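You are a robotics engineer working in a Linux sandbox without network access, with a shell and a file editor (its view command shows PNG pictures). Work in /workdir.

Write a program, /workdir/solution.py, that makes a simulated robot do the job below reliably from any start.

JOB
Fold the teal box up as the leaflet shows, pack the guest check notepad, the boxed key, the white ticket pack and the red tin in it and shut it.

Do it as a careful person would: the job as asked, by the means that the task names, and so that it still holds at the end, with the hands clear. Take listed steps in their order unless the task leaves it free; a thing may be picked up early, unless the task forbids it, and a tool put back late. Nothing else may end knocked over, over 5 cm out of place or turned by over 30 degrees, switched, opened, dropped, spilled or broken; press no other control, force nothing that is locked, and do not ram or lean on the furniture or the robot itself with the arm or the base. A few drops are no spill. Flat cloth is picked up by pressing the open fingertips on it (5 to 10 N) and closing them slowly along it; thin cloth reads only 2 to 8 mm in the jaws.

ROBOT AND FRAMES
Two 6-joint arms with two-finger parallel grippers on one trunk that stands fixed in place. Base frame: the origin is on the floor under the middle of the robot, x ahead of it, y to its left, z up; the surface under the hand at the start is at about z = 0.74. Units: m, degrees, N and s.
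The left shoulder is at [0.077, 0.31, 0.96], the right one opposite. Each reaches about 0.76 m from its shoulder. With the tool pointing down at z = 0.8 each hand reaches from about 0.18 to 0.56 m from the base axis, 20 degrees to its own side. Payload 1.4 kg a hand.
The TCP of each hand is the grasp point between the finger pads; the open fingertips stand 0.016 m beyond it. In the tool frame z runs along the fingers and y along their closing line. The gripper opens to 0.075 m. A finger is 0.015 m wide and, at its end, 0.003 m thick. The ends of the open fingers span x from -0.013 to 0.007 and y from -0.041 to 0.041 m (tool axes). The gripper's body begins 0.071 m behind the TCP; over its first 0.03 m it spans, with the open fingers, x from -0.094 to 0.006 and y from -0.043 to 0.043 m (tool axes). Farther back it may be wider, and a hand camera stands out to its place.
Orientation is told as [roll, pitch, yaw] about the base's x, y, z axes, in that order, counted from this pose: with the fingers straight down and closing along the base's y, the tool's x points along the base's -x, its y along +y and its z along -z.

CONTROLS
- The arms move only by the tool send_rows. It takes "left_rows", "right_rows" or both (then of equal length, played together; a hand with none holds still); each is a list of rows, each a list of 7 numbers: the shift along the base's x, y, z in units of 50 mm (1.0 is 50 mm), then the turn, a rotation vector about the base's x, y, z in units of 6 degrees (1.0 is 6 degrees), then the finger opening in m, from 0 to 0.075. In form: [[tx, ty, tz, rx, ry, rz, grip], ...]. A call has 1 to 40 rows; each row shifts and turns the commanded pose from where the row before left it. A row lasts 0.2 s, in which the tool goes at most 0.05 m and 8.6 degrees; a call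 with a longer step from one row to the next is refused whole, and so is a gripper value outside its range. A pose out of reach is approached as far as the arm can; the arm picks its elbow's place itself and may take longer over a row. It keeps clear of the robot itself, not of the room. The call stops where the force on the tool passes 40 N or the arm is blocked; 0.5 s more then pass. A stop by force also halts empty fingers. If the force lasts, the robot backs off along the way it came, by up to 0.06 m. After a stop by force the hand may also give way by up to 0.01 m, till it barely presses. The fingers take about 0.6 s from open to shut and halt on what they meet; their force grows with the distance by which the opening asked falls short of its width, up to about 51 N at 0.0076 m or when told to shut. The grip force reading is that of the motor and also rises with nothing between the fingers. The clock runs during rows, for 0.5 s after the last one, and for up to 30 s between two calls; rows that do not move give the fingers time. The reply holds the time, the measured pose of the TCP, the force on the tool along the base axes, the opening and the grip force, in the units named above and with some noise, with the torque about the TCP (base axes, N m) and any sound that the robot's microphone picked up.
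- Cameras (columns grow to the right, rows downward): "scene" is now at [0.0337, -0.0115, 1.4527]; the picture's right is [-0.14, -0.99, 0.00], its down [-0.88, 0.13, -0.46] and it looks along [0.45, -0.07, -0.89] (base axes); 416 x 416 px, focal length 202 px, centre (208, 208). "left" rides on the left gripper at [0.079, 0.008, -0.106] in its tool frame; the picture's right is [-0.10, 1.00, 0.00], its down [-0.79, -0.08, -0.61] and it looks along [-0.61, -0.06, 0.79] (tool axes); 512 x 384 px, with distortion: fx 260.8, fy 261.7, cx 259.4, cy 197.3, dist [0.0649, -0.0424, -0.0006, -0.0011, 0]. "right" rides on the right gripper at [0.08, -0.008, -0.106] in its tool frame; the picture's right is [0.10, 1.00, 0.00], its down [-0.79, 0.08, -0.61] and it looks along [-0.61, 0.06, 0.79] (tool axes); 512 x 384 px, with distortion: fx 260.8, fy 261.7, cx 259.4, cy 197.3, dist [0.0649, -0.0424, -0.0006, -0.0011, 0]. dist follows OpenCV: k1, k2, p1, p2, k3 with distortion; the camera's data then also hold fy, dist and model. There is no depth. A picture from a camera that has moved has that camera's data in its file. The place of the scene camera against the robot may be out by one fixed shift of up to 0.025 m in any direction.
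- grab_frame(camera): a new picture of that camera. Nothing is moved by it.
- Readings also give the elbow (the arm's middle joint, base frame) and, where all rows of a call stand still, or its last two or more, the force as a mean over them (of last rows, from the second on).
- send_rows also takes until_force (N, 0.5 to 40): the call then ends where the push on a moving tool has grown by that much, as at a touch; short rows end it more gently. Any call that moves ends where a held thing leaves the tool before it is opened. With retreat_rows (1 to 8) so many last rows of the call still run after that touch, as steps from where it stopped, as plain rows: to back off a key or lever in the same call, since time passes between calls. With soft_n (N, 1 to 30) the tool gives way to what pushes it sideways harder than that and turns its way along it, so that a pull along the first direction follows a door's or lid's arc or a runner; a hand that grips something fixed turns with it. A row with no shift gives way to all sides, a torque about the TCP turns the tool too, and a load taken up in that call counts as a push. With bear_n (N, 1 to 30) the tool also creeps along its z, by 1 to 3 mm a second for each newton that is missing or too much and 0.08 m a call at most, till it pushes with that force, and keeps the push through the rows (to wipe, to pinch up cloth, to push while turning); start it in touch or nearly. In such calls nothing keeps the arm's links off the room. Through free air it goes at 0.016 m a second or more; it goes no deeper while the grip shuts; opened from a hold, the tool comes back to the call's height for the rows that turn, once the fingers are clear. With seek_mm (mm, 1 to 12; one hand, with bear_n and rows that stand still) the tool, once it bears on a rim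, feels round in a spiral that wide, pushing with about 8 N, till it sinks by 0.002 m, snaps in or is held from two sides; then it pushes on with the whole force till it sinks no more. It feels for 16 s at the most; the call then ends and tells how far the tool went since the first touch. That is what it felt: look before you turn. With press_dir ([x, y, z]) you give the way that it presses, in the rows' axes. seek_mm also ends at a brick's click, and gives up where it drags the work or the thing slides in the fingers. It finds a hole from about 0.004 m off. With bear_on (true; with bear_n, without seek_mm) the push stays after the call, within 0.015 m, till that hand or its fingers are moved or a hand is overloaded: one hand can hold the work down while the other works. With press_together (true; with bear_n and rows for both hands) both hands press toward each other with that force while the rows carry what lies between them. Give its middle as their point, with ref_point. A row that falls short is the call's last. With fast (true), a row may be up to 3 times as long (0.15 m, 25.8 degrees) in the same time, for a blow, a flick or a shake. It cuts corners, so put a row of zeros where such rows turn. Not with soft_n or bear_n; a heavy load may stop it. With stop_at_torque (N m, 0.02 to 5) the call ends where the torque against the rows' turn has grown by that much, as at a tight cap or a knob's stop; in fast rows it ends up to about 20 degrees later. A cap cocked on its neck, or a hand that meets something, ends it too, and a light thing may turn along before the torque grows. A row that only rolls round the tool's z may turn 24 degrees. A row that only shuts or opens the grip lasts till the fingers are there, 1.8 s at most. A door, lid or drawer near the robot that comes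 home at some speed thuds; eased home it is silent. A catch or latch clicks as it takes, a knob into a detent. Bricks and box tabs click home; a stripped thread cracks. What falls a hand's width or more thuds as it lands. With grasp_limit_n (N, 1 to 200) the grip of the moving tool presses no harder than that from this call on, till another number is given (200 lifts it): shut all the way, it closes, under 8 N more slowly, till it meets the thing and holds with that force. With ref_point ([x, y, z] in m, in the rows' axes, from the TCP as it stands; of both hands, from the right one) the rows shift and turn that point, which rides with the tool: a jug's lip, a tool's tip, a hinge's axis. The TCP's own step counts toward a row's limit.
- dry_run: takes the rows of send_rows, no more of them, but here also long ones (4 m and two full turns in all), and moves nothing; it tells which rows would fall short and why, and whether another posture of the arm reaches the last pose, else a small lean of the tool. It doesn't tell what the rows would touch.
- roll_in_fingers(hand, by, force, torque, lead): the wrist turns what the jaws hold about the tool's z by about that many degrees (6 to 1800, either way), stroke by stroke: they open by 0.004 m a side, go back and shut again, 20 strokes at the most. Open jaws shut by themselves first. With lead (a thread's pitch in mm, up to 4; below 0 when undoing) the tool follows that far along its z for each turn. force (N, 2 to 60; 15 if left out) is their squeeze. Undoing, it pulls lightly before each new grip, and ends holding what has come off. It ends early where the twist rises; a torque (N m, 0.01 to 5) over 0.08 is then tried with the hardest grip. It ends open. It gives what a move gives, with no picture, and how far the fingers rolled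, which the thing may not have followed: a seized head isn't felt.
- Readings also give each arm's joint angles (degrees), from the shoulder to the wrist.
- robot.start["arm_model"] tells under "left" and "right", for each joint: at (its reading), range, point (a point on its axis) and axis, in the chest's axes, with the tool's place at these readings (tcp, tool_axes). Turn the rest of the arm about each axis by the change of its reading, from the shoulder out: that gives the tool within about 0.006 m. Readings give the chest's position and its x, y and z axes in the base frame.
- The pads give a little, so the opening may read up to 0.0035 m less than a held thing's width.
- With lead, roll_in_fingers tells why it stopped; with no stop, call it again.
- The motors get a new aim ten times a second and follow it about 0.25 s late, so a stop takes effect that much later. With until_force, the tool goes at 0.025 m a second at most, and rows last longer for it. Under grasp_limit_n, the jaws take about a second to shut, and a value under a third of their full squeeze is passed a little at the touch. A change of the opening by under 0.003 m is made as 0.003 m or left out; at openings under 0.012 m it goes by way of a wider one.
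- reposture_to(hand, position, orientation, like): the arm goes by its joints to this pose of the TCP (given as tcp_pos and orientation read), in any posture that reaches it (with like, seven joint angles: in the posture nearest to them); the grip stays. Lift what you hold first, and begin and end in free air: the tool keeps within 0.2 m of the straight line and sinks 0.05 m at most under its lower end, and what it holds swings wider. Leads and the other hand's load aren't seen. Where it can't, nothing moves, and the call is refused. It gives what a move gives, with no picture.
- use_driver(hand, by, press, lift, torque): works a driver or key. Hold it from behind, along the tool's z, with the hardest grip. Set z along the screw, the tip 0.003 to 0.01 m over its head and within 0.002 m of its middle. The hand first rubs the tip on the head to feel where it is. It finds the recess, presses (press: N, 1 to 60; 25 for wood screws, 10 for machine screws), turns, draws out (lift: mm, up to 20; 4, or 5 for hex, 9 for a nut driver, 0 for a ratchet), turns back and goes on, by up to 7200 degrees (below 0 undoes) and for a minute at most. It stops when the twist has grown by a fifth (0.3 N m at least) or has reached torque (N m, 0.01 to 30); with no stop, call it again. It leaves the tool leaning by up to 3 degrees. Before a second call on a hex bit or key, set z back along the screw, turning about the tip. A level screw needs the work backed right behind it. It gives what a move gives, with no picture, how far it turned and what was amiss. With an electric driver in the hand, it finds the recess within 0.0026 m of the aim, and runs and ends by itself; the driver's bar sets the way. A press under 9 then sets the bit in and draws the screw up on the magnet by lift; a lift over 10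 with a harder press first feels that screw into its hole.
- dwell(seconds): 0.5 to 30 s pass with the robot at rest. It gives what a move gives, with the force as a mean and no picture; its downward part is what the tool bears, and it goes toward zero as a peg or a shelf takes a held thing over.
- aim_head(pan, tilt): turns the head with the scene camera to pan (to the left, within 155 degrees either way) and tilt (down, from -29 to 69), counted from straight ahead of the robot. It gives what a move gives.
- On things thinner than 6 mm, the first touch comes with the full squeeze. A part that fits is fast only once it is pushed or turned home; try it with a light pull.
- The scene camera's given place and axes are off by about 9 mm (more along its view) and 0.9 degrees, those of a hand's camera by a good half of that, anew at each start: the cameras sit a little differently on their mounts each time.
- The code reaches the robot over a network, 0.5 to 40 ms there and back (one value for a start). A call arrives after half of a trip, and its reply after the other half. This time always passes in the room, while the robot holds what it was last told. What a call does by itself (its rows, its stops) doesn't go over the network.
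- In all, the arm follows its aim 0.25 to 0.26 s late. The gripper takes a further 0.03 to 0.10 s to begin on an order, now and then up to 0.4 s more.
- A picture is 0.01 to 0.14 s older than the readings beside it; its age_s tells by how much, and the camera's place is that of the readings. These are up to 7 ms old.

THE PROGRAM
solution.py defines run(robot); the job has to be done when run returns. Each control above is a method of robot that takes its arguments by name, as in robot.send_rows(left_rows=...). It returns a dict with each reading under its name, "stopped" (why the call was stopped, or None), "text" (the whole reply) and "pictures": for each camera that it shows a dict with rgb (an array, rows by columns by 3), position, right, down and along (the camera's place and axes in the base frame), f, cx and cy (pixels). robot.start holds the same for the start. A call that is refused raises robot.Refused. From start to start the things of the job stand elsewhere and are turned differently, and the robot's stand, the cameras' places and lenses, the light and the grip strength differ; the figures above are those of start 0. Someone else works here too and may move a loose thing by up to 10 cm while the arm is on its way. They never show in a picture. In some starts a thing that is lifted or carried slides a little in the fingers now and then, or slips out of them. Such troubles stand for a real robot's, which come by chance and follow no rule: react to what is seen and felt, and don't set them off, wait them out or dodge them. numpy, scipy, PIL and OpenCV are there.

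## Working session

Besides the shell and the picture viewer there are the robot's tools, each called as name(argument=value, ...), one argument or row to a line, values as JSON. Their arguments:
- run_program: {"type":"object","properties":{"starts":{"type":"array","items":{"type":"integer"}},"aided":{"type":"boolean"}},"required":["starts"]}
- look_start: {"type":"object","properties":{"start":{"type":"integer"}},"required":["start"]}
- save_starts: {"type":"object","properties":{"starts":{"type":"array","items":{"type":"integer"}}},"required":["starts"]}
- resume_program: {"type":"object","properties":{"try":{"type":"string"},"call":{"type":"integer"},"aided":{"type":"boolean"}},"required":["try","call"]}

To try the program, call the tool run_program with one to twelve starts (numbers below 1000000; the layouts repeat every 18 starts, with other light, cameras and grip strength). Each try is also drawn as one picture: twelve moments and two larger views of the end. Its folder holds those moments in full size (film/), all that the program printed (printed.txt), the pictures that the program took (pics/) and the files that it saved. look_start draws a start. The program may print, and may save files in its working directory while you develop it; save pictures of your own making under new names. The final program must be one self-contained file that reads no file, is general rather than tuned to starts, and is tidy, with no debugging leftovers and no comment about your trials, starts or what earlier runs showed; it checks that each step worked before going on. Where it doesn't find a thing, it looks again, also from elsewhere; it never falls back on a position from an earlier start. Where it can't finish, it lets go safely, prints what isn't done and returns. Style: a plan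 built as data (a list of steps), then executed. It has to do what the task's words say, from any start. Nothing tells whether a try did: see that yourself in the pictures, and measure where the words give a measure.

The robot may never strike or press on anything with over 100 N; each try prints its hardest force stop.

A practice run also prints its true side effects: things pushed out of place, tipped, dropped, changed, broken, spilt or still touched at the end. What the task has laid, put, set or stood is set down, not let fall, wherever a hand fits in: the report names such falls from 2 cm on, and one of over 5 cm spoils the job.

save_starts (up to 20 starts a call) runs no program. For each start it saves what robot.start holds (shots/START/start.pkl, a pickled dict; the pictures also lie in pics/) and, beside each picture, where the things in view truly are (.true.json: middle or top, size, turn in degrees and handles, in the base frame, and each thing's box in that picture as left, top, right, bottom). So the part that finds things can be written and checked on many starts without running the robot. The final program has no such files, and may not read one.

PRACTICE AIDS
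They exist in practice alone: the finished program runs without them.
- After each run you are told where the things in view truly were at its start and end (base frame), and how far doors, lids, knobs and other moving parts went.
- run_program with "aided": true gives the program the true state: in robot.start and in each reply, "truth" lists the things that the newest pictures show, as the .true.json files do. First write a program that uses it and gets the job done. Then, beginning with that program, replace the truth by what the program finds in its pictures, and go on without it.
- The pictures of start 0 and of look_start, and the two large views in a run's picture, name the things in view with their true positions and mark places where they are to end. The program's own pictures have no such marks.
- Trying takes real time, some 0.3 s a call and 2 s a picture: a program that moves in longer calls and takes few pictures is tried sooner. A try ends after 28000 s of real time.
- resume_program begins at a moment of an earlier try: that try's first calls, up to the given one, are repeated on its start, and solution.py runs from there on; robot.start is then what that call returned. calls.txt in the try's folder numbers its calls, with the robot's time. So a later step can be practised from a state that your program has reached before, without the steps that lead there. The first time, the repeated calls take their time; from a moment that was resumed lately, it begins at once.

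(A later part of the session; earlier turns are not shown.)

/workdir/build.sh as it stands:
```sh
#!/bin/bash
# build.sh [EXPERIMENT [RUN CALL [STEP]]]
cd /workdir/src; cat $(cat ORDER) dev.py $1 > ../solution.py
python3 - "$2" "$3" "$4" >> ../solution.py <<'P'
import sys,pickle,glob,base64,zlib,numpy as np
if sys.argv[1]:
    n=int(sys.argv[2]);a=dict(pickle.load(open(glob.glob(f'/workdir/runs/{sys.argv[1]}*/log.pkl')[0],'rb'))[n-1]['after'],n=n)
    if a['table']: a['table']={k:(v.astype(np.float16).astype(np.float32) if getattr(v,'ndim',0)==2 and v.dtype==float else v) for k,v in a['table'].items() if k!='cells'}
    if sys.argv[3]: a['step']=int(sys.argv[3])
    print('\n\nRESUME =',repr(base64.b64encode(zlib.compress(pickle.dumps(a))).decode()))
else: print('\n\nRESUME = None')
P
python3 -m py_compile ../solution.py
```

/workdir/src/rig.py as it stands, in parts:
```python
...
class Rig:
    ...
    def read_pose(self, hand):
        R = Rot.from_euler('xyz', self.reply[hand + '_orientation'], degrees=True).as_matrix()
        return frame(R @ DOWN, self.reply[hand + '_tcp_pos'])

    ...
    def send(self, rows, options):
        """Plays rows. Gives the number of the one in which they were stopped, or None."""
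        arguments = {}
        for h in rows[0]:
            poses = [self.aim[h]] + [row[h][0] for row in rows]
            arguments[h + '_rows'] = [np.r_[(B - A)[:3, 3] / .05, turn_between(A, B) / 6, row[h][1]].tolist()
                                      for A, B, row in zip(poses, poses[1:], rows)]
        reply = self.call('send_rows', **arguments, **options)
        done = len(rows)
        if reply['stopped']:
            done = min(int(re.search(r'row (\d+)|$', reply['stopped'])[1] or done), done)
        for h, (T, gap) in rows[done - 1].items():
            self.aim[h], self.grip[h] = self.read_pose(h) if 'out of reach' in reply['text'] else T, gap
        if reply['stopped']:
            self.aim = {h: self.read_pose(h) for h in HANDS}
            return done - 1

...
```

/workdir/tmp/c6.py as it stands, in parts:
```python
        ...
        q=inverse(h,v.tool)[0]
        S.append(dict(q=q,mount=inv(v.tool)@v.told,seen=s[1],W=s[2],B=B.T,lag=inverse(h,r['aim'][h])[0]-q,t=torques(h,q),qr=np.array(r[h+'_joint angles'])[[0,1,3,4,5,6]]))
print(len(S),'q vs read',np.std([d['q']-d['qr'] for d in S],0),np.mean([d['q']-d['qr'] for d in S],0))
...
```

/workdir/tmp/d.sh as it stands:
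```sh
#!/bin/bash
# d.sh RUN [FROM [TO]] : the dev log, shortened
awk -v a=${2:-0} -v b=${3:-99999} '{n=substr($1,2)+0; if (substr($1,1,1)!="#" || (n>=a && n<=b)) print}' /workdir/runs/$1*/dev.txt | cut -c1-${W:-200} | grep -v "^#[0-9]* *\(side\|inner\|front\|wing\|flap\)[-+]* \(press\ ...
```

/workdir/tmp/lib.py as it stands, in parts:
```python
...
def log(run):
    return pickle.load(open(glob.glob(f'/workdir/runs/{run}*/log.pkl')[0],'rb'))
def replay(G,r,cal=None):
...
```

```bash
cd /workdir; W=190 tmp/d.sh 060_start1/ 2>/dev/null | head -1; sed -i 's#/workdir/runs/$1\*/dev.txt#$(ls -d /workdir/runs/$1 2>/dev/null || ls -d /workdir/runs/$1* | head -1)/dev.txt#' tmp/d.sh; sed -i "s#return pickle.load(open(glob.glob(f'/workdir/runs/{run}\*/log.pkl')\[0\],'rb'))#return pickle.load(open((glob.glob(f'/workdir/runs/{run}/log.pkl') or glob.glob(f'/workdir/runs/{run}*/log.pkl'))[0],'rb'))#" tmp/lib.py; sed -i "s#glob.glob(f'/workdir/runs/{sys.argv\[1\]}\*/log.pkl')\[0\]#(glob.glob(f'/workdir/runs/{sys.argv[1]}/log.pkl') or glob.glob(f'/workdir/runs/{sys.argv[1]}*/log.pkl'))[0]#" build.sh; W=170 tmp/d.sh 060_start1 | grep -v "spot" | head -150
```

```text
#0 STEP 0 find the box and the things t=0
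#36 STEP 1 fold up the sides t=77
#36  choose the side+ right side+ along 0.000 slant 0 flip 1 cost 0.0 room 30 merit 12.0
#39   see right (0.339,-0.287,16) shares [0.74] err [ 2 -1  0] 
#44    side+ leant [-10  -1  38  13] lean 17.1 gap 49.6 0.0 F [ 1  1 17] 0.31 
#45    side+ leant [-9 -1 16 11] lean 26.8 gap 27.9 0.1 F [ 0 -2 18] 0.19 
#49   see right (0.337,-0.287,16) shares [0.72] err [3 0 0] side+:13>12/4
#56    side+ climbed [-12  26 -12  26] lean -2.6 gap 0.0 40.5 F [1 0 0] 0.01 side+:3 (0.313,-0.291,13)
#60   see right (0.316,-0.291,13) shares [0.69] err [ 3 -1  0] side+:13>9/3
#67    side+ climbed [-10  27 -10  27] lean -2.5 gap 0.0 38.5 F [0 1 0] 0.01 side+:3 (0.284,-0.294,9)
#71   see right (0.287,-0.294,9) shares [0.63] err [ 3 -1  0] side+:13>10/3
#76    side+ leant [-6 -1 40 14] lean 17.4 gap 48.4 0.1 F [ 1 -1 17] 0.36 
#77    side+ leant [-7 -1 17 11] lean 26.9 gap 26.6 0.0 F [ 1  0 13] 0.10 
#81   see right (0.285,-0.294,8) shares [0.67] err [2 0 0] 
#88    side+ climbed [-11  29 -11  29] lean -2.6 gap 0.0 37.4 F [ 1 -1  0] 0.04 side+:7 (0.271,-0.293,7)
#92   see right (0.272,-0.293,7) shares [0.64] err [1 0 0] 
#99    side+ climbed [-9 31 -9 31] lean -2.4 gap 0.0 42.8 F [ 0 -1  0] 0.04 side+:7 (0.244,-0.293,4)
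#103   see right (0.247,-0.294,4) shares [0.69] err [ 3 -1  0] 
#108    side+ leant [-7 -1 43 15] lean 17.3 gap 51.9 14.6 F [ 2 -1 17] 0.48 
#109    side+ leant [-11  -2  35  23] lean 28.0 gap 51.6 13.0 F [ 2  1 14] 0.32 
#113   see right (0.241,-0.293,3) shares [0.66] err [ 2 -1  0] 
#120    side+ climbed [-6 41 -4 41] lean -1.3 gap 1.1 54.9 F [0 0 8] 0.10 side+:88 (0.234,-0.291,2)
#123    side+ held [-25  35 -24  35] lean 31.3 gap 0.9 55.2 F [-2 -1  8] -0.05 side+:122 (0.235,-0.292,3)
#129   see right (0.236,-0.292,3) shares [0.63, 0.51, 0.5] err [2 0 0] side+:71>66/65
#132    side+ pinned [-31  -1  43  -1] lean -0.4 gap 74.5 0.4 F [-1  1 12] 0.46 
#135    side+ swept [-32   1 -18  12] lean 37.4 gap 17.5 0.5 F [-1  1 14] 0.03 side+:138 (0.235,-0.292,3)
#139   see right (0.236,-0.292,3) shares [0.64, 0.64] err [ 1 -1  0] side+:89>82/81
#139  arrange fold_panel (0.236,-0.292,3) worth -177.7 best 7.0 (0.378,-0.280,5) gain 181.0
#141  carry guest check notepad left 0 cost 0.0 room 99 merit 17.4 (0.357,0.085,93) -> (0.353,0.140,180)
#155   see (0.237,-0.292,3) shares [0.67] err [2 0 0] side+:89>88/81
#156  carry boxed key left 10 cost 2.0 room 99 merit 14.2 (0.213,0.058,90) -> (0.503,0.140,180)
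#160   ! stop ['lower', 'carry', 'shift_thing']  ["left hand out of reach, approached as far as the arm can: row 1 (row 1: the arm would meet the robot's body; short by 0
#161   ! stop ['lower', 'carry', 'shift_thing']  ["left hand out of reach, approached as far as the arm can: row 1 (row 1: the arm would meet the robot's body; short by 0
#165  carry boxed key left 10 cost 2.0 room 99 merit 14.2 (0.213,0.058,90) -> (0.503,0.140,180)
#169   ! stop ['lower', 'carry', 'shift_thing']  ["left hand out of reach, approached as far as the arm can: row 1 (row 1: the arm would meet the robot's body; short by 0
#170   ! stop ['lower', 'carry', 'shift_thing']  ["left hand out of reach, approached as far as the arm can: row 1 (row 1: the arm would meet the robot's body; short by 0
#174  carry boxed key left 10 cost 2.0 room 99 merit 14.2 (0.213,0.058,90) -> (0.503,0.140,180)
#178   ! stop ['lower', 'carry', 'shift_thing']  ["left hand out of reach, approached as far as the arm can: row 1 (row 1: the arm would meet the robot's body; short by 0
#179   ! stop ['lower', 'carry', 'shift_thing']  ["left hand out of reach, approached as far as the arm can: row 1 (row 1: the arm would meet the robot's body; short by 0
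#183  carry boxed key left 10 cost 2.0 room 99 merit 14.2 (0.213,0.058,90) -> (0.503,0.140,180)
#187   ! stop ['lower', 'carry', 'shift_thing']  ["left hand out of reach, approached as far as the arm can: row 1 (row 1: the arm would meet the robot's body; short by 0
#188   ! stop ['lower', 'carry', 'shift_thing']  ["left hand out of reach, approached as far as the arm can: row 1 (row 1: the arm would meet the robot's body; short by 0
#193   see (0.237,-0.292,3) shares [0.66] err [2 0 0] side+:89>88/81
#194  carry red tin right 0 cost 0.0 room 99 merit 13.1 (0.483,-0.047,0) -> (0.528,-0.160,-30)
#208   see (0.237,-0.292,3) shares [0.67] err [2 0 0] side+:89>88/81
#208  slide right side+ along 0.000 slant 0 flip 1 cost 0.0 room 99 (0.237,-0.292,3) -> (0.378,-0.280,5)
#211   see right (0.237,-0.292,3) shares [0.66] err [ 2 -1  0] side+:89>83/81
#218   see right (0.371,-0.282,6) shares [0.8] err [2 0 0] side+:89>81/82
#218  arrange fold_panel (0.371,-0.282,6) worth 9.9 best 7.0 (0.378,-0.280,5) gain -5.4
#218  choose the side- right side- along 0.000 slant 0 flip 1 cost 0.0 room 30 merit 8.0
#221   see right (0.368,-0.283,6) shares [0.85] err [-1  0  0] side+:89>85/82
#224   ! stop ['pry', 'lift_edge', 'take_panel']  ["right hand out of reach, approached as far as the arm can: row 2 (row 2: the arm would meet the robot's body; short by
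#227   ! stop ['pry', 'lift_edge', 'take_panel']  ["right hand out of reach, approached as far as the arm can: row 1 (row 1: the arm would meet the robot's body; short by
#228   ! stop ['pry', 'lift_edge', 'take_panel']  ["right hand out of reach, approached as far as the arm can: row 1 (row 1: the arm would meet the robot's body; short by
#229   ! stop ['pry', 'lift_edge', 'take_panel']  ["right hand out of reach, approached as far as the arm can: row 1 (row 1: the arm would meet the robot's body; short by
#230   ! stop ['pry', 'lift_edge', 'take_panel']  ["right hand out of reach, approached as far as the arm can: row 1 (row 1: the arm would meet the robot's body; short by
#231   ! stop ['pry', 'lift_edge', 'take_panel']  ["right hand out of reach, approached as far as the arm can: row 1 (row 1: the arm would meet the robot's body; short by
#232   ! stop ['pry', 'lift_edge', 'take_panel']  ["right hand out of reach, approached as far as the arm can: row 1 (row 1: the arm would meet the robot's body; short by
#233    side- leant [14  0 14  0] lean 15.9 gap 0.0 0.0 F [-1 -1 22] 0.02 
#234    side- leant [14  1 14  1] lean 27.1 gap 0.0 0.2 F [-2 -1 16] 0.00 
#235   ! stop ['pry', 'lift_edge', 'take_panel'] stopped in row 5 (right hand): the arm was blocked (hand on something outside); the commanded pose is now the  []
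#238   see right (0.362,-0.285,5) shares [0.86] err [-1  0  0] side+:89>86/81
#241   ! stop ['pry', 'lift_edge', 'take_panel']  ["right hand out of reach, approached as far as the arm can: row 1 (row 1: the arm would meet the robot's body; short by
#242   ! stop ['pry', 'lift_edge', 'take_panel']  ["right hand out of reach, approached as far as the arm can: row 1 (row 1: the arm would meet the robot's body; short by
#243   ! stop ['pry', 'lift_edge', 'take_panel']  ["right hand out of reach, approached as far as the arm can: row 1 (row 1: the arm would meet the robot's body; short by
#244   ! stop ['pry', 'lift_edge', 'take_panel']  ["right hand out of reach, approached as far as the arm can: row 1 (row 1: the arm would meet the robot's body; short by
#245   ! stop ['pry', 'lift_edge', 'take_panel']  ["right hand out of reach, approached as far as the arm can: row 1 (row 1: the arm would meet the robot's body; short by
#246   ! stop ['pry', 'lift_edge', 'take_panel']  ["right hand out of reach, approached as far as the arm can: row 1 (row 1: the arm would meet the robot's body; short by
#247   ! stop ['pry', 'lift_edge', 'take_panel']  ["right hand out of reach, approached as far as the arm can: row 2 (row 2: the arm would meet the robot's body; short by
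#247    side- leant [ 6  0 54  0] lean 0.8 gap 48.1 14.8 F [ 2  0 14] 0.46 
#248    side- leant [ 4  2 45 26] lean 30.8 gap 48.1 14.7 F [-2 -1 25] 0.70 
#249   ! stop ['pry', 'lift_edge', 'take_panel'] stopped in row 5 (right hand): the arm was blocked (hand on something outside); the commanded pose is now the  []
#252   see right (0.363,-0.285,5) shares [0.85] err [-1 -1  0] side+:89>86/81
#254   ! stop ['climb', 'take_panel', 'fold_panel']  ["right hand out of reach, approached as far as the arm can: row 2 (row 2: the arm would meet the robot's body; short
#259    side- climbed [ 8 33  8 33] lean 1.4 gap 0.0 42.4 F [0 0 0] -0.03 side-:6 side+:81 (0.364,-0.286,5)
#263   see right (0.363,-0.285,5) shares [0.84] err [-1  0  0] side+:89>87/81
#265   ! stop ['climb', 'take_panel', 'fold_panel']  ["right hand out of reach, approached as far as the arm can: row 3 (row 3: the arm would meet the robot's body; short
#270    side- climbed [ 7 32  7 32] lean 1.4 gap 0.0 42.1 F [ 1 -1  1] -0.01 side-:7 side+:80 (0.371,-0.284,5)
#274   see right (0.370,-0.284,5) shares [0.85] err [-1  0  0] side+:89>87/80
#277   ! stop ['pry', 'lift_edge', 'take_panel']  ["right hand out of reach, approached as far as the arm can: row 2 (row 2: the arm would meet the robot's body; short by
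#278   ! stop ['pry', 'lift_edge', 'take_panel']  ["right hand out of reach, approached as far as the arm can: row 1 (row 1: the arm would meet the robot's body; short by
#279   ! stop ['pry', 'lift_edge', 'take_panel']  ["right hand out of reach, approached as far as the arm can: row 1 (row 1: the arm would meet the robot's body; short by
#279    side- leant [ 4 -1 56  0] lean 1.0 gap 51.9 9.1 F [-1 -1 15] 0.45 
#280    side- leant [ 4  0 49 26] lean 30.7 gap 51.7 7.7 F [-3  0 25] 0.67 
#281   ! stop ['pry', 'lift_edge', 'take_panel'] stopped in row 4 (right hand): the arm was blocked (hand on something outside); the commanded pose is now the  []
#284   see right (0.370,-0.284,5) shares [0.83] err [0 0 0] side+:89>86/80
#291    side- climbed [-5 45 -4 45] lean -1.2 gap 0.9 55.2 F [ 1 -1 13] 0.05 side-:88 side+:80 (0.377,-0.284,5)
#294    side- held [-27  40 -26  41] lean 31.2 gap 0.9 55.1 F [-2 -1  7] -0.12 side-:122 side+:80 (0.377,-0.284,5)
#300   see right (0.370,-0.286,5) shares [0.83, 0.84, 0.71] err [-1  0  0] side-:71>66/65 side+:89>86/80
#303    side- pinned [-25  -1  50   0] lean 0.7 gap 74.8 0.1 F [-1 -1 11] 0.54 
#306    side- swept [-22   2  -9  13] lean 39.7 gap 17.4 0.1 F [ 3 -2 11] 0.03 side-:134 side+:80 (0.366,-0.287,4)
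#310   see right (0.366,-0.287,4) shares [0.77, 0.79] err [-1 -1 -1] side-:89>80/79 side+:89>85/80
#310 STEP 2 loosen the inner wall t=444
#310  arrange loosen_inner_wall (0.366,-0.287,4) worth 8.6 best 12.0 (0.378,-0.280,5) gain 0.7
#310  slide right side- along 0.000 slant 0 flip 1 cost 0.0 room 99 (0.366,-0.287,4) -> (0.378,-0.280,5)
#313   see right (0.366,-0.287,4) shares [0.79] err [-1  0 -1] side-:89>81/79 side+:89>84/80
#320   see right (0.371,-0.283,5) shares [0.75] err [ 0 -1  0] side-:89>80/79 side+:89>85/80
#320  arrange loosen_inner_wall (0.371,-0.283,5) worth 10.0 best 12.0 (0.378,-0.280,5) gain -0.6
#320  choose the inner wall right inner along -0.015 slant 0 flip -1 cost 0.4 room 23 merit 11.6
#323   see right (0.374,-0.284,5) shares [0.74] err [ 3 -1  0] side-:89>89/79 side+:89>85/80
#328    inner leant [-11   0  51  18] lean 16.7 gap 65.0 8.0 F [ 1  2 19] 0.64 
#329    inner leant [-5  1 29 29] lean 40.2 gap 43.8 0.0 F [ 3  0 15] 0.06 
#330 STEP 3 turn in the ears t=471
#330  arrange fold_ears (0.374,-0.284,5) worth 10.0 best 12.0 (0.378,-0.280,5) gain -0.6
#330  choose the lid left  cost 0.0 room 99 merit 12.0
#333  choose the front ear+ right 1 cost 0.0 room 99 merit 12.0
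#336   see right (0.373,-0.275,5) shares [0.64] err [ 2 -2  0] side-:89>89/79 side+:89>89/80
#345   see right (0.374,-0.275,5) shares [0.77, 0.73, 0.7] err [ 3 -1  0] side-:89>89/79 side+:89>83/82 front ear+:83>83/82
#345  choose the back ear+ right 1 cost 0.0 room 99 merit 12.0
#348   see right (0.374,-0.275,4) shares [0.66] err [ 3 -1 -1] side-:89>88/79 side+:89>82/82
#357   see right (0.373,-0.273,5) shares [0.76, 0.72, 0.69] err [2 0 0] side-:89>89/79 back ear+:83>82/82
#357  choose the back ear- right -1 cost 0.0 room 99 merit 12.0
#360   see right (0.371,-0.273,4) shares [0.74] err [0 0 0] side-:89>90/79
#369   see right (0.371,-0.273,4) shares [0.7, 0.66, 0.68] err [ 1  1 -1] side-:89>89/80 back ear-:83>77/83
#369  choose the front ear- right -1 cost 0.0 room 99 merit 12.0
#372   see right (0.371,-0.276,4) shares [0.68] err [ 1 -1 -1] side-:89>87/80
#381   see right (0.371,-0.274,4) shares [0.68, 0.66, 0.68] err [ 1  0 -1] side-:89>86/80 front ear-:83>86/82
#381 STEP 4 fold up the front wall and roll the inner wall over the ears t=585
#381  arrange fold_front (0.371,-0.274,4) worth 1.8 best 8.3 (0.378,-0.280,5) gain 3.9
#382  slide right side- along 0.000 slant 0 flip 1 cost 0.0 room 99 (0.371,-0.274,4) -> (0.378,-0.280,5)
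#385   see right (0.370,-0.274,4) shares [0.85] err [ 0  0 -1] side-:89>81/80
#392   see right (0.375,-0.280,5) shares [0.85] err [0 0 0] side-:89>81/80 side+:89>86/82
#392  arrange fold_front (0.375,-0.280,5) worth 7.7 best 8.3 (0.378,-0.280,5) gain -1.9
#392  choose the lid left  cost 0.0 room 99 merit 12.0
#395  choose the inner wall right inner along 0.000 slant 15 flip -1 cost 5.0 room 10 merit 5.3
#398   see right (0.376,-0.280,5) shares [0.67] err [ 2 -2  0] side-:89>89/80 side+:89>87/82
#405    inner climbed [-1 45  0 45] lean -0.7 gap 0.9 54.9 F [ 1 -2 10] 0.06 top:6 inner:83 side-:80 side+:82 (0.375,-0.278,5)
#408    front raised [-35  84 -34  85] lean 54.6 gap 0.9 54.6 F [ 1 -1  2] -0.17 front:86 inner:55 side-:78 front ear-:88 side+:80 front ear+:89 (0.375,-0.278,5)
#413   see right (0.378,-0.279,5) shares [0.66, 0.64, 0.63] err [ 3 -1  0] front:42>44/46 top:8>12/2 side-:89>88/78 side+:89>86/80
#413  choose the front wall right front along -0.010 slant 0 flip -1 cost 0.0 room 99 merit 7.1
#417    front up [-21  77  16  51] lean -34.9 gap 44.9 0.1 F [2 0 0] -0.02 front:88 top:4 inner:51 side-:77 front ear-:91 side+:79 front ear+:90 (0.375,-0.278,5)
#426    front rolled [-3 55 -3 55] lean 0.5 gap 0.0 42.1 F [ 0 -2 30] -0.03 front:90 top:14 inner:78 side-:82 front ear-:96 side+:82 front ear+:90 (0.375,-0.278,5)
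#429    front heel 0 [-7 59 13 59] lean -1.5 gap 19.9 0.0 F [ 1  6 17] 0.15 front:91 top:14 inner:80 side-:83 front ear-:97 side+:82 front ear+:95 (0.375,-0.278,5)
#431    front heel 12 [-8 53 12 53] lean -1.6 gap 19.9 0.1 F [ 2  9 32] 0.32 front:91 top:16 inner:80 side-:83 front ear-:97 side+:83 front ear+:95 (0.375,-0.278,5)
#432   ! stop ['press_ridge', 'lock_inner', 'fold_front'] stopped in row 3 (right hand): the force on the tool passed its limit at 42 N (the readings are from after the [
#433    front heel 25 [-6 66 14 66] lean -1.1 gap 19.9 0.1 F [1 0 4] 0.03 front:84 inner:59 side-:81 front ear-:88 side+:83 front ear+:89 (0.370,-0.272,4)
#435    front heel 0 [-13  58   7  58] lean -0.1 gap 19.9 0.0 F [ 0  8 26] 0.27 front:91 top:15 inner:80 side-:83 front ear-:100 side+:83 front ear+:97 (0.370,-0.272,4)
#439    front heel 8 [ 1 10  1 10] lean 0.1 gap 0.0 4.1 F [ 2 -1 10] 0.18 front:0 top:13 inner:156 side-:80 side+:83 (0.351,-0.249,-0)
#441    front heel 15 [1 8 1 8] lean 0.0 gap 0.0 4.6 F [ 2 -1 17] 0.32 front:0 top:14 inner:156 side-:79 side+:83 (0.351,-0.249,-0)
#443    front heel 28 [-1  5 -1  5] lean -1.0 gap 0.0 4.2 F [ 4  0 29] 0.45 front:0 top:18 inner:156 side-:79 side+:83 front ear+:87 (0.351,-0.249,-0)
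#445    front heel 30 [-4  4 -4  4] lean -1.5 gap 0.0 3.4 F [ 8 -2 29] 0.49 front:0 top:20 inner:156 side-:79 side+:83 front ear+:87 (0.351,-0.249,-0)
#449    front heel 12 [-11   9   9   7] lean -3.5 gap 19.5 0.1 F [ 3 -2 12] 0.35 front:0 top:18 inner:156 side-:78 side+:83 front ear+:119 (0.351,-0.246,-0)
#451    front heel 28 [-14   5   5   4] lean -5.1 gap 19.3 0.0 F [ 9 -4 27] 0.76 front:-0 top:20 inner:156 side-:78 side+:83 front ear+:119 (0.351,-0.246,-0)
#453    front heel 0 [-12  13   8  12] lean -0.4 gap 19.9 0.1 F [3 0 2] 0.13 front:-0 top:15 inner:156 side-:78 side+:83 front ear+:124 (0.351,-0.246,-0)
#457    front heel 8 [-3 11 -3 11] lean -0.2 gap 0.0 22.9 F [ 2 -2 12] 0.21 front:0 top:12 inner:156 side-:77 side+:83 (0.351,-0.246,-0)
#459    front heel 15 [-4  8 -4  8] lean -0.8 gap 0.0 23.3 F [ 2 -3 17] 0.34 front:0 top:14 inner:156 side-:77 side+:83 (0.351,-0.246,-0)
#461    front heel 28 [-5  4 -5  4] lean -2.0 gap 0.0 22.5 F [ 3 -2 27] 0.55 front:0 top:22 inner:156 side-:77 side+:83 (0.351,-0.246,-0)
#463    front heel 30 [-10   3 -10   3] lean -3.1 gap 0.0 22.7 F [ 8 -1 28] 0.58 front:0 top:23 inner:156 side-:77 side+:83 (0.351,-0.245,-0)
#467    front heel 12 [-17   8   3   7] lean -4.4 gap 19.6 0.0 F [ 1 -2 13] 0.32 front:0 top:20 inner:156 side-:77 side+:83 front ear+:127 (0.350,-0.245,-0)
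#469    front heel 30 [-22   5  -2   3] lean -6.5 gap 19.6 0.1 F [ 7 -3 29] 0.70 front:-0 top:24 inner:156 side-:77 side+:83 front ear+:132 (0.351,-0.245,-0)
```

```bash
cd /workdir; W=150 tmp/d.sh 060_start3 | grep -v "see.*shares \[0.[6-9][0-9]*\] \|out of reach\|choose" | head -135
```

```text
#0 STEP 0 find the box and the things t=0
#36   spot guest check notepad scene (0.516,0.147,9) 0.59 true (0.555,0.153,8) z 0.740
#37   spot guest check notepad scene (0.516,0.148,6) 0.59 true (0.555,0.153,8) z 0.740
#39   spot guest check notepad scene (0.516,0.145,6) 0.69 true (0.555,0.153,8) z 0.740
#41   spot guest check notepad scene (0.516,0.148,9) 0.52 true (0.555,0.153,8) z 0.740
#41 FAILED the guest check notepad was not found
#78   spot guest check notepad scene (0.516,0.147,9) 0.66 true (0.555,0.153,8) z 0.740
#79   spot guest check notepad scene (0.516,0.148,6) 0.64 true (0.555,0.153,8) z 0.740
#81   spot guest check notepad scene (0.516,0.145,6) 0.73 true (0.555,0.153,8) z 0.740
#83   spot guest check notepad scene (0.516,0.148,9) 0.47 true (0.555,0.153,8) z 0.740
#83 FAILED the guest check notepad was not found
#120   spot guest check notepad scene (0.558,0.153,9) 1.44 true (0.555,0.153,8) z 0.740
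#120   spot boxed key scene (0.366,0.189,75) 1.57 true (0.368,0.191,-107) z 0.740
#120   spot white ticket pack scene (0.576,0.252,123) 1.39 true (0.571,0.253,123) z 0.740
#120   spot red tin scene (0.510,0.066,0) 1.21 true (0.514,0.066,-12) z 0.740
#120 STEP 1 fold up the sides t=212
#134    side- leant [-6  1 49 17] lean 17.0 gap 57.6 0.1 F [ 0  0 20] 0.68 
#135    side- leant [-5  2 27 18] lean 27.2 gap 36.2 0.1 F [ 0  0 18] 0.31 
#146    side- climbed [10 33 10 33] lean 1.9 gap 0.0 43.7 F [1 0 0] 0.04 side-:4 (0.419,-0.240,8)
#157    side- climbed [ 9 33  9 33] lean 1.4 gap 0.0 42.3 F [0 1 0] 0.04 side-:4 (0.428,-0.238,9)
#171    side- leant [-10   1  53  19] lean 16.6 gap 66.0 8.0 F [ 0  1 20] 0.81 
#172    side- leant [-4  2 45 28] lean 29.0 gap 55.2 3.4 F [ 0  0 19] 0.51 
#183    side- climbed [-7 44 -6 44] lean -1.7 gap 1.0 57.5 F [0 2 8] 0.16 side-:88 (0.441,-0.236,9)
#186    side- held [-26  40 -26  40] lean 30.9 gap 0.8 57.0 F [-1  1  8] -0.06 side-:121 (0.441,-0.236,9)
#192   see right (0.438,-0.233,9) shares [0.79, 0.74, 0.7] err [1 0 0] side-:71>66/65
#195    side- pinned [-28  -1  47  -1] lean 0.0 gap 75.0 0.0 F [ 2 -1 15] 0.74 
#198    side- swept [-24   3 -10  15] lean 40.5 gap 18.0 0.1 F [ 2  0 13] -0.02 side-:131 (0.435,-0.235,9)
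#202   see right (0.436,-0.234,9) shares [0.71, 0.71] err [2 0 0] side-:89>80/80
#202  arrange fold_panel (0.436,-0.234,9) worth -116.3 best 12.0 (0.385,-0.240,10) gain 125.4
#204   spot red tin scene (0.510,0.067,0) 1.27 true (0.514,0.066,-12) z 0.740
#204  carry red tin left 0 cost 0.0 room 99 merit 14.8 (0.510,0.067,0) -> (0.495,0.215,150)
#206   spot red tin left (0.518,0.069,0) 1.52 true (0.514,0.066,-12) z 0.740
#216   spot red tin left (0.495,0.213,0) 1.59 true (0.498,0.213,138) z 0.740
#218  slide right side- along 0.000 slant 0 flip 1 cost 0.0 room 99 (0.435,-0.235,9) -> (0.385,-0.240,10)
#228  arrange fold_panel (0.387,-0.241,10) worth 12.0 best 12.0 (0.385,-0.240,10) gain -2.5
#236    side+ leant [-16   0  44  18] lean 16.7 gap 63.2 7.8 F [ 1  0 23] 0.58 
#237    side+ leant [-13   0  22  18] lean 27.5 gap 40.0 0.0 F [-2 -1 19] 0.12 
#248    side+ climbed [-7 46 -6 46] lean -1.4 gap 1.0 56.6 F [ 0  0 10] 0.04 side-:79 side+:88 (0.385,-0.240,9)
#251    side+ held [-27  37 -26  37] lean 31.4 gap 0.8 56.8 F [-1  0  9] -0.13 side-:79 side+:122 (0.386,-0.241,10)
#257   see right (0.388,-0.241,10) shares [0.77, 0.67, 0.66] err [4 0 0] side-:89>89/79 side+:71>64/66
#260    side+ pinned [-34   1  41   0] lean -1.1 gap 75.0 0.1 F [ 0  1 14] 0.50 
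#261   ! stop ['overbend', 'fold_panel', 'fold_sides'] stopped in row 12 (right hand): the arm was blocked (hand on something outside); the commanded 
#263    side+ swept [-26   4 -11  16] lean 39.6 gap 19.0 0.4 F [ 0 -1  0] -0.04 side-:78 side+:120 (0.379,-0.241,9)
#267   see right (0.379,-0.241,9) shares [0.68, 0.76] err [2 1 0] side-:89>89/78 side+:89>71/72
#267 FAILED the side+ did not stay up
#271  arrange fold_panel (0.376,-0.242,9) worth 12.0 best 12.0 (0.385,-0.240,10) gain -2.6
#277    side+ pinned [-41   3  34  -1] lean -2.8 gap 74.4 0.0 F [-5  0 17] -0.68 
#280    side+ swept [-33  -1 -19   9] lean 37.2 gap 17.8 0.6 F [-1  1 15] -0.06 side-:78 side+:140 (0.380,-0.241,9)
#284   see right (0.379,-0.241,9) shares [0.75, 0.75] err [3 1 0] side-:89>89/78 side+:89>82/82
#284 STEP 2 loosen the inner wall t=445
#284  arrange loosen_inner_wall (0.379,-0.241,9) worth 12.0 best 12.0 (0.385,-0.240,10) gain -2.6
#299    inner leant [-8  0 50 21] lean 19.3 gap 61.2 7.7 F [-1 -1 27] 0.78 
#300    inner leant [ 0  1 35 36] lean 44.6 gap 49.8 12.5 F [ 0  1 20] 0.36 
#301 STEP 3 turn in the ears t=469
#301  arrange fold_ears (0.378,-0.242,9) worth -102.0 best 12.0 (0.385,-0.240,15) gain 111.3
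#301  slide right side- along 0.000 slant 0 flip 1 cost 0.0 room 99 (0.378,-0.242,9) -> (0.385,-0.240,15)
#311  arrange fold_ears (0.379,-0.240,15) worth 8.0 best 12.0 (0.385,-0.240,15) gain 1.5
#311  slide right side- along 0.000 slant 0 flip 1 cost 0.0 room 99 (0.379,-0.240,15) -> (0.385,-0.240,15)
#321  arrange fold_ears (0.376,-0.241,15) worth 3.0 best 12.0 (0.385,-0.240,15) gain 6.4
#321  slide right side- along 0.000 slant 0 flip 1 cost 0.0 room 99 (0.376,-0.241,15) -> (0.385,-0.240,15)
#331  arrange fold_ears (0.374,-0.241,16) worth 3.0 best 12.0 (0.385,-0.240,15) gain 6.4
#331  slide right side- along 0.000 slant 0 flip 1 cost 0.0 room 99 (0.374,-0.241,16) -> (0.385,-0.240,15)
#341  arrange fold_ears (0.371,-0.242,16) worth 3.0 best 12.0 (0.385,-0.240,15) gain 6.4
#341  slide right side- along 0.000 slant 0 flip 1 cost 0.0 room 99 (0.371,-0.242,16) -> (0.385,-0.240,15)
#366   see right (0.373,-0.239,15) shares [0.76, 0.73, 0.73] err [ 2  0 -1] side-:89>89/80 front ear+:83>82/81
#378   see right (0.393,-0.258,31) shares [0.65, 0.62, 0.62] err [ 2  1 -1] side-:89>89/79 back ear+:83>82/67
#383 FAILED the back ear- is not between the fingers
#390  arrange fold_ears (0.391,-0.261,31) worth 10.0 best 12.0 (0.385,-0.240,30) gain -0.7
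#399   ! stop ['fold_ear', 'fold_ears', 'carry_out'] stopped in row 5 (right hand): the held thing left the tool; the commanded pose is now the measur
#406   see right (0.359,-0.304,13) shares [0.7, 0.69, 0.78] err [-1  2  0] side-:89>85/80 back ear-:83>-1/1 back ear+:83>83/67
#406 FAILED the back ear- did not stay turned in
#413  arrange fold_ears (0.361,-0.306,12) worth 2.9 best 12.0 (0.385,-0.260,15) gain 6.1
#413  slide right side- along 0.000 slant 0 flip 1 cost 0.0 room 99 (0.361,-0.306,12) -> (0.385,-0.260,15)
#423  arrange fold_ears (0.383,-0.262,14) worth 8.0 best 12.0 (0.385,-0.260,15) gain 1.5
#423  slide right side- along 0.000 slant 0 flip 1 cost 0.0 room 99 (0.383,-0.262,14) -> (0.385,-0.260,15)
#433  arrange fold_ears (0.386,-0.262,14) worth 12.0 best 12.0 (0.385,-0.260,15) gain -2.5
#448   see right (0.384,-0.263,13) shares [0.7, 0.66, 0.68] err [-1  2 -1] side-:89>89/80 back ear-:83>78/82 side+:89>85/82 back ear+:83>83/67
#460   see right (0.384,-0.263,13) shares [0.68, 0.65, 0.67] err [-1  1 -1] side-:89>86/80 front ear-:83>82/82 side+:89>86/82 back ear+:83>82/67
#460 STEP 4 fold up the front wall and roll the inner wall over the ears t=730
#460  arrange fold_front (0.384,-0.263,13) worth -101.5 best 8.3 (0.385,-0.260,5) gain 107.2
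#461  slide right side- along 0.000 slant 0 flip 1 cost 0.0 room 99 (0.384,-0.263,13) -> (0.385,-0.260,5)
#471  arrange fold_front (0.383,-0.262,5) worth 8.3 best 8.3 (0.385,-0.260,5) gain -2.5
#484    inner climbed [-2 37 -1 37] lean -0.3 gap 1.0 57.7 F [1 1 5] 0.06 top:7 inner:83 side-:80 side+:82 back ear+:67 (0.385,-0.264,5)
#487    front raised [-28  80 -27  81] lean 55.0 gap 1.0 57.0 F [2 0 3] -0.16 front:85 inner:56 side-:79 front ear-:88 side+:79 front ear+:88 back ear
#492   see right (0.388,-0.264,5) shares [0.65, 0.59, 0.59] err [1 0 0] front:42>43/46 top:8>15/1 side-:89>88/79 side+:89>83/79 back ear+:83>82/67
#496    front up [-18  77  19  51] lean -34.6 gap 45.0 0.0 F [ 1 -1  0] 0.01 front:86 top:3 inner:53 side-:77 front ear-:88 side+:78 front ear+:89 bac
#504   ! stop ['roll_inner', 'fold_front', 'carry_out'] stopped in row 2 (right hand): the force on the tool passed its limit at 40 N (the readings ar
#505    front rolled [-11  63  -2  63] lean 0.5 gap 8.8 0.0 F [0 1 1] -0.03 front:60 top:1 inner:47 side-:80 side+:78 back ear+:67 (0.381,-0.227,4)
#508    front heel 0 [-18  27   2  26] lean -3.4 gap 19.8 0.0 F [-1 -1  0] 0.04 front:59 top:2 inner:49 side-:80 side+:78 back ear+:67 (0.379,-0.197,5
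#510    front heel 12 [-19   5   1   4] lean -3.5 gap 19.8 0.1 F [0 0 8] -0.03 front:60 top:2 inner:46 side-:80 side+:78 back ear+:67 (0.378,-0.190,6)
#512    front heel 25 [-21   4  -1   3] lean -3.2 gap 20.0 1.3 F [ 4  4 19] -0.26 front:59 top:2 inner:46 side-:80 side+:78 back ear+:67 (0.375,-0.186
#514    front heel 0 [-20  15   0  14] lean -0.8 gap 19.8 0.0 F [0 0 0] 0.02 front:56 top:2 inner:46 side-:80 side+:78 back ear+:67 (0.374,-0.185,6)
#518    front heel 8 [-9  4 -9  4] lean -0.7 gap 0.0 15.4 F [0 0 3] 0.03 front:57 top:2 inner:46 side-:80 side+:78 back ear+:67 (0.374,-0.185,6)
#520    front heel 15 [-9  3 -9  3] lean -0.7 gap 0.0 15.6 F [ 0  1 10] 0.04 front:57 top:2 inner:46 side-:80 side+:78 back ear+:67 (0.374,-0.185,6)
#522    front heel 28 [-10   3 -10   3] lean -0.7 gap 0.0 15.0 F [ 2  6 22] 0.07 front:57 top:2 inner:46 side-:80 side+:78 back ear+:67 (0.374,-0.185,
#524    front heel 30 [-11   2 -11   2] lean -0.9 gap 0.0 15.5 F [ 5  7 24] 0.01 front:61 top:2 inner:46 side-:80 side+:78 back ear+:67 (0.374,-0.185,
#528    front heel 12 [-19   4   1   3] lean -2.4 gap 19.8 0.2 F [-1  1  8] -0.15 front:56 top:2 inner:46 side-:80 side+:78 back ear+:67 (0.375,-0.185
#530    front heel 28 [-22   3  -2   2] lean -3.2 gap 20.2 0.9 F [ 4  7 22] -0.26 front:57 top:2 inner:46 side-:80 side+:78 back ear+:67 (0.375,-0.184
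#532    front heel 0 [-19  14   1  14] lean -0.9 gap 20.0 0.2 F [-1  0 -1] -0.01 front:56 top:2 inner:46 side-:80 side+:78 back ear+:67 (0.375,-0.184,
#536    front heel 8 [-10   4 -10   4] lean -0.8 gap 0.0 11.0 F [0 1 5] -0.01 front:57 top:2 inner:46 side-:80 side+:78 back ear+:67 (0.375,-0.184,6)
#538    front heel 15 [-10   4 -10   4] lean -0.8 gap 0.0 10.7 F [ 0  1 10] 0.05 front:57 top:2 inner:46 side-:80 side+:78 back ear+:67 (0.375,-0.184,
#540    front heel 28 [-10   2 -10   2] lean -0.7 gap 0.0 11.4 F [ 1  6 22] 0.04 front:57 top:2 inner:46 side-:80 side+:78 back ear+:67 (0.375,-0.184,
#542    front heel 30 [-12   2 -12   2] lean -1.1 gap 0.0 11.3 F [ 6  7 24] 0.00 front:60 top:2 inner:46 side-:80 side+:78 back ear+:67 (0.375,-0.184,
#546    front heel 12 [-19   5   1   4] lean -2.9 gap 20.0 0.1 F [0 1 9] -0.11 front:56 top:2 inner:46 side-:80 side+:78 back ear+:67 (0.375,-0.184,6)
#548    front heel 30 [-22   3  -2   2] lean -3.1 gap 20.0 0.8 F [ 4  7 24] -0.30 front:58 top:2 inner:46 side-:80 side+:78 back ear+:67 (0.375,-0.184
#550    front heel 0 [-20  13   0  13] lean -1.0 gap 20.0 0.0 F [1 2 0] -0.00 front:56 top:2 inner:46 side-:80 side+:78 back ear+:67 (0.375,-0.184,6)
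#554    front heel 8 [-10   3 -10   3] lean -0.7 gap 0.0 11.0 F [0 1 4] -0.02 front:57 top:2 inner:46 side-:80 side+:78 back ear+:67 (0.375,-0.184,6)
#556    front heel 15 [-10   3 -10   3] lean -0.7 gap 0.0 10.5 F [ 0  1 11] 0.05 front:57 top:2 inner:46 side-:80 side+:78 back ear+:67 (0.375,-0.184,
#558    front heel 28 [-10   3 -10   3] lean -0.8 gap 0.0 11.2 F [ 1  5 22] 0.09 front:57 top:2 inner:46 side-:80 side+:78 back ear+:67 (0.375,-0.184,
#560    front heel 30 [-12   2 -12   2] lean -1.3 gap 0.0 11.2 F [ 4  7 25] 0.00 front:59 top:2 inner:46 side-:80 side+:78 back ear+:67 (0.375,-0.184,
#565   see right (0.379,-0.182,7) shares [0.52, 0.51] err [3 2 0] front:55>56/53 top:45>45/2 inner:65>65/46 side-:89>89/80 front ear-:83>80/82 side+:8
#565 FAILED the inner wall did not click home
#572 Traceback (most recent call last):
  File "solution.py", line 2056, in run
    main(job)
    ~~~~^^^^^
  File "solution.py", line 2044, in main
    steps(job)
    ~~~~~^^^^^
  File "solution.py", line 2039, in steps
    carry_out(job, step, arguments)
    ~~~~~~~~~^^^^^^^^^^^^^^^^^^^^^^
  File "solution.py", line 1879, in carry_out
    return step(job, *arguments)
  File "solution.py", line 1422, in fold_front
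    arrange(job, hold_ways(job.box), raise_ways(job.box), roll_ways(job.box))
    ~~~~~~~^^^^^^^^^^^^^^^^^^^^^^^^^^^^^^^^^^^^^^^^^^^^^^^^^^^^^^^^^^^^^^^^^^
  File "solution.py", line 1060, in arrange
    worths = worth(places)
  File "solution.py", line 1055, in worth
    merit = np.min([np.max([job.merit(way, places @ origin) for way in need], 0) for need in needs], 0)
                    ~~~~~~^^^^^^^^^^^^^^^^^^^^^^^^^^^^^^^^^^^^^^^^^^^^^^^^^^^^^^
    return _wrapreduction(a, np.maximum, 'max', axis, None, out,
                          keepdims=keepdims, initial=initial, where=where)
```

```bash
cd /workdir; python3 - <<'P'
import sys,re,collections; sys.path.insert(0,'tmp')
from lib import *
for run in ('060_start1','060_start3','060_start5','060_start8','060_start9','060_start12'):
    L=log(run); last=-9
    for i,r in enumerate(L):
        if 'out of reach' in r['text'] and r['control']=='send_rows':
            if i-last>6:
                l=[l for l in r['text'].split('\n') if 'reach' in l][0]
                h=l.split()[0]
                print(run[4:],i+1,r['stack'][3:5],l[l.index('row'):][:130],r.get(h+'_joint angles'),r.get(h+'_tcp_pos'),r.get(h+'_orientation'))
            last=i
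P
```

```text
start1 160 ['carry', 'shift_thing'] row 1 (row 1: the arm would meet the robot's body; short by 0.011 m and 0.0 degrees) [59.0, 16.6, 0.0, 126.9, 27.2, 85.8, -35.2] [0.2221, 0.0554, 0.8075] [2.0, -10.1, -94.7]
start1 169 ['carry', 'shift_thing'] row 1 (row 1: the arm would meet the robot's body; short by 0.018 m and 0.0 degrees) [59.6, 15.5, 0.0, 126.5, 28.5, 85.7, -34.5] [0.2188, 0.0543, 0.8137] [1.8, -10.2, -94.5]
start1 178 ['carry', 'shift_thing'] row 1 (row 1: the arm would meet the robot's body; short by 0.012 m and 0.0 degrees) [59.1, 16.7, 0.0, 127.0, 26.8, 85.9, -35.2] [0.2223, 0.055, 0.8065] [2.1, -10.1, -94.8]
start1 187 ['carry', 'shift_thing'] row 1 (row 1: the arm would meet the robot's body; short by 0.015 m and 0.0 degrees) [59.5, 16.0, 0.0, 127.0, 27.5, 86.1, -34.8] [0.2201, 0.0556, 0.8093] [2.2, -9.9, -94.8]
start1 224 ['pry', 'lift_edge'] row 2 (row 2: the arm would meet the robot's body; short by 0.016 m and 4.0 degrees) [16.3, 9.6, 0.0, 155.6, 14.9, 89.3, -77.9] [0.2394, -0.2903, 0.7578] [0.3, -0.6, 94.2]
start1 241 ['pry', 'lift_edge'] row 1 (row 1: the arm would meet the robot's body; short by 0.008 m and 2.0 degrees) [16.0, 8.8, 0.0, 157.1, 12.3, 89.2, -77.7] [0.2408, -0.2905, 0.7569] [-1.6, -1.2, 93.7]
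start1 254 ['climb', 'take_panel'] row 2 (row 2: the arm would meet the robot's body; short by 0.006 m and 1.0 degrees) [16.4, 6.4, 0.0, 157.3, 15.5, 89.0, -77.3] [0.2339, -0.2904, 0.763] [-0.5, -1.2, 93.7]
start1 265 ['climb', 'take_panel'] row 3 (row 3: the arm would meet the robot's body; short by 0.006 m and 1.0 degrees) [15.9, 8.0, 0.0, 157.1, 15.0, 89.6, -77.2] [0.2324, -0.2944, 0.7594] [0.2, -0.3, 93.1]
start1 277 ['pry', 'lift_edge'] row 2 (row 2: the arm would meet the robot's body; short by 0.015 m and 3.0 degrees) [15.3, 10.5, 0.0, 154.8, 14.1, 89.4, -78.6] [0.2464, -0.2919, 0.757] [-0.4, -0.7, 93.9]
start3 352 ['hold_down', 'fold_ears'] row 22 (row 22: the arm would meet the robot's body; short by 0.006 m and 0.0 degrees) [47.4, 22.2, 0.0, 140.7, -13.2, 85.7, 81.5] [0.2645, -0.0048, 0.7804] [-30.6, -0.6, 33.1]
start3 382 ['fold_ear', 'fold_ears'] row 3 (row 3: the arm would meet the robot's body; short by 0.009 m and 0.0 degrees) [32.8, -5.4, 0.0, 150.6, 35.4, 90.0, -89.4] [0.2366, -0.2387, 0.8159] [0.6, 0.0, 122.2]
start3 391 ['hold_down', 'fold_ears'] row 24 (row 24: the arm would meet the robot's body; short by 0.004 m and 0.0 degrees) [57.2, 25.4, 0.0, 135.2, -10.8, 85.6, 81.9] [0.2214, -0.054, 0.78] [-30.5, -0.3, 23.6]
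start3 436 ['fold_ears', 'carry_out'] row 1 (row 1: the arm would meet the robot's body; short by 0.014 m and 3.0 degrees) [63.7, 30.2, 0.0, 134.9, -15.2, 94.0, -83.3] [0.2814, -0.0238, 0.7598] [30.4, 0.0, -145.9]
start5 160 ['fold_ears', 'carry_out'] row 5 (row 5: the arm would meet the robot's body; short by 0.01 m and 2.0 degrees) [55.9, 26.8, 0.0, 142.2, -21.8, 91.6, -85.1] [0.3082, 0.0206, 0.7633] [32.7, -1.3, -140.9]
start5 209 ['park', 'slide'] row 1 (row 1: the arm would meet the robot's body; short by 0.045 m and 0.0 degrees) [55.9, 26.8, 0.0, 142.3, -21.6, 91.8, -85.3] [0.3083, 0.0212, 0.7633] [32.6, -1.0, -141.0]
start5 220 ['park', 'slide'] row 1 (row 1: the arm would meet the robot's body; short by 0.044 m and 0.0 degrees) [55.3, 26.8, 0.0, 142.3, -20.9, 93.9, -85.4] [0.3137, 0.0303, 0.7629] [32.0, 0.9, -139.3]
start5 231 ['park', 'slide'] row 1 (row 1: the arm would meet the robot's body; short by 0.044 m and 0.0 degrees) [55.3, 26.8, 0.0, 142.3, -21.1, 93.5, -85.4] [0.3131, 0.0288, 0.7632] [32.2, 0.5, -139.5]
start5 242 ['park', 'slide'] row 1 (row 1: the arm would meet the robot's body; short by 0.044 m and 0.0 degrees) [55.4, 26.8, 0.0, 142.3, -21.2, 93.5, -85.4] [0.3129, 0.0284, 0.7632] [32.2, 0.5, -139.6]
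start5 253 ['park', 'slide'] row 1 (row 1: the arm would meet the robot's body; short by 0.044 m and 0.0 degrees) [55.4, 26.8, 0.0, 142.3, -21.2, 93.5, -85.4] [0.3129, 0.0285, 0.7632] [32.2, 0.5, -139.6]
start5 386 ['carry_out', 'steps'] row 1 (row 1: the arm would meet the robot's body; short by 0.015 m and 1.0 degrees) [55.6, 26.5, 0.0, 142.1, -21.7, 94.4, -85.4] [0.3165, 0.0252, 0.7683] [33.4, 1.2, -139.4]
start5 400 ['park', 'slide'] row 1 (row 1: the arm would meet the robot's body; short by 0.044 m and 0.0 degrees) [55.6, 26.5, 0.0, 142.1, -21.8, 94.4, -85.4] [0.3165, 0.0251, 0.7684] [33.5, 1.1, -139.4]
start5 411 ['park', 'slide'] row 1 (row 1: the arm would meet the robot's body; short by 0.04 m and 0.0 degrees) [55.6, 26.5, 0.0, 142.1, -21.8, 94.4, -85.5] [0.3165, 0.0251, 0.7684] [33.5, 1.1, -139.4]
start5 422 ['park', 'slide'] row 1 (row 1: the arm would meet the robot's body; short by 0.044 m and 0.0 degrees) [55.6, 26.5, 0.0, 142.1, -21.9, 94.3, -85.5] [0.3165, 0.0251, 0.7684] [33.5, 1.1, -139.4]
start5 433 ['park', 'slide'] row 1 (row 1: the arm would meet the robot's body; short by 0.043 m and 0.0 degrees) [55.6, 26.5, 0.0, 142.2, -21.9, 94.3, -85.5] [0.3164, 0.0251, 0.7684] [33.5, 1.1, -139.4]
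start8 327 ['pry', 'lift_edge'] row 2 (row 2: the arm would meet the robot's body; short by 0.005 m and 1.0 degrees) [47.1, 25.8, 0.0, 131.5, 23.8, 88.3, -38.6] [0.2436, -0.1351, 0.7545] [2.0, -0.3, 85.6]
```

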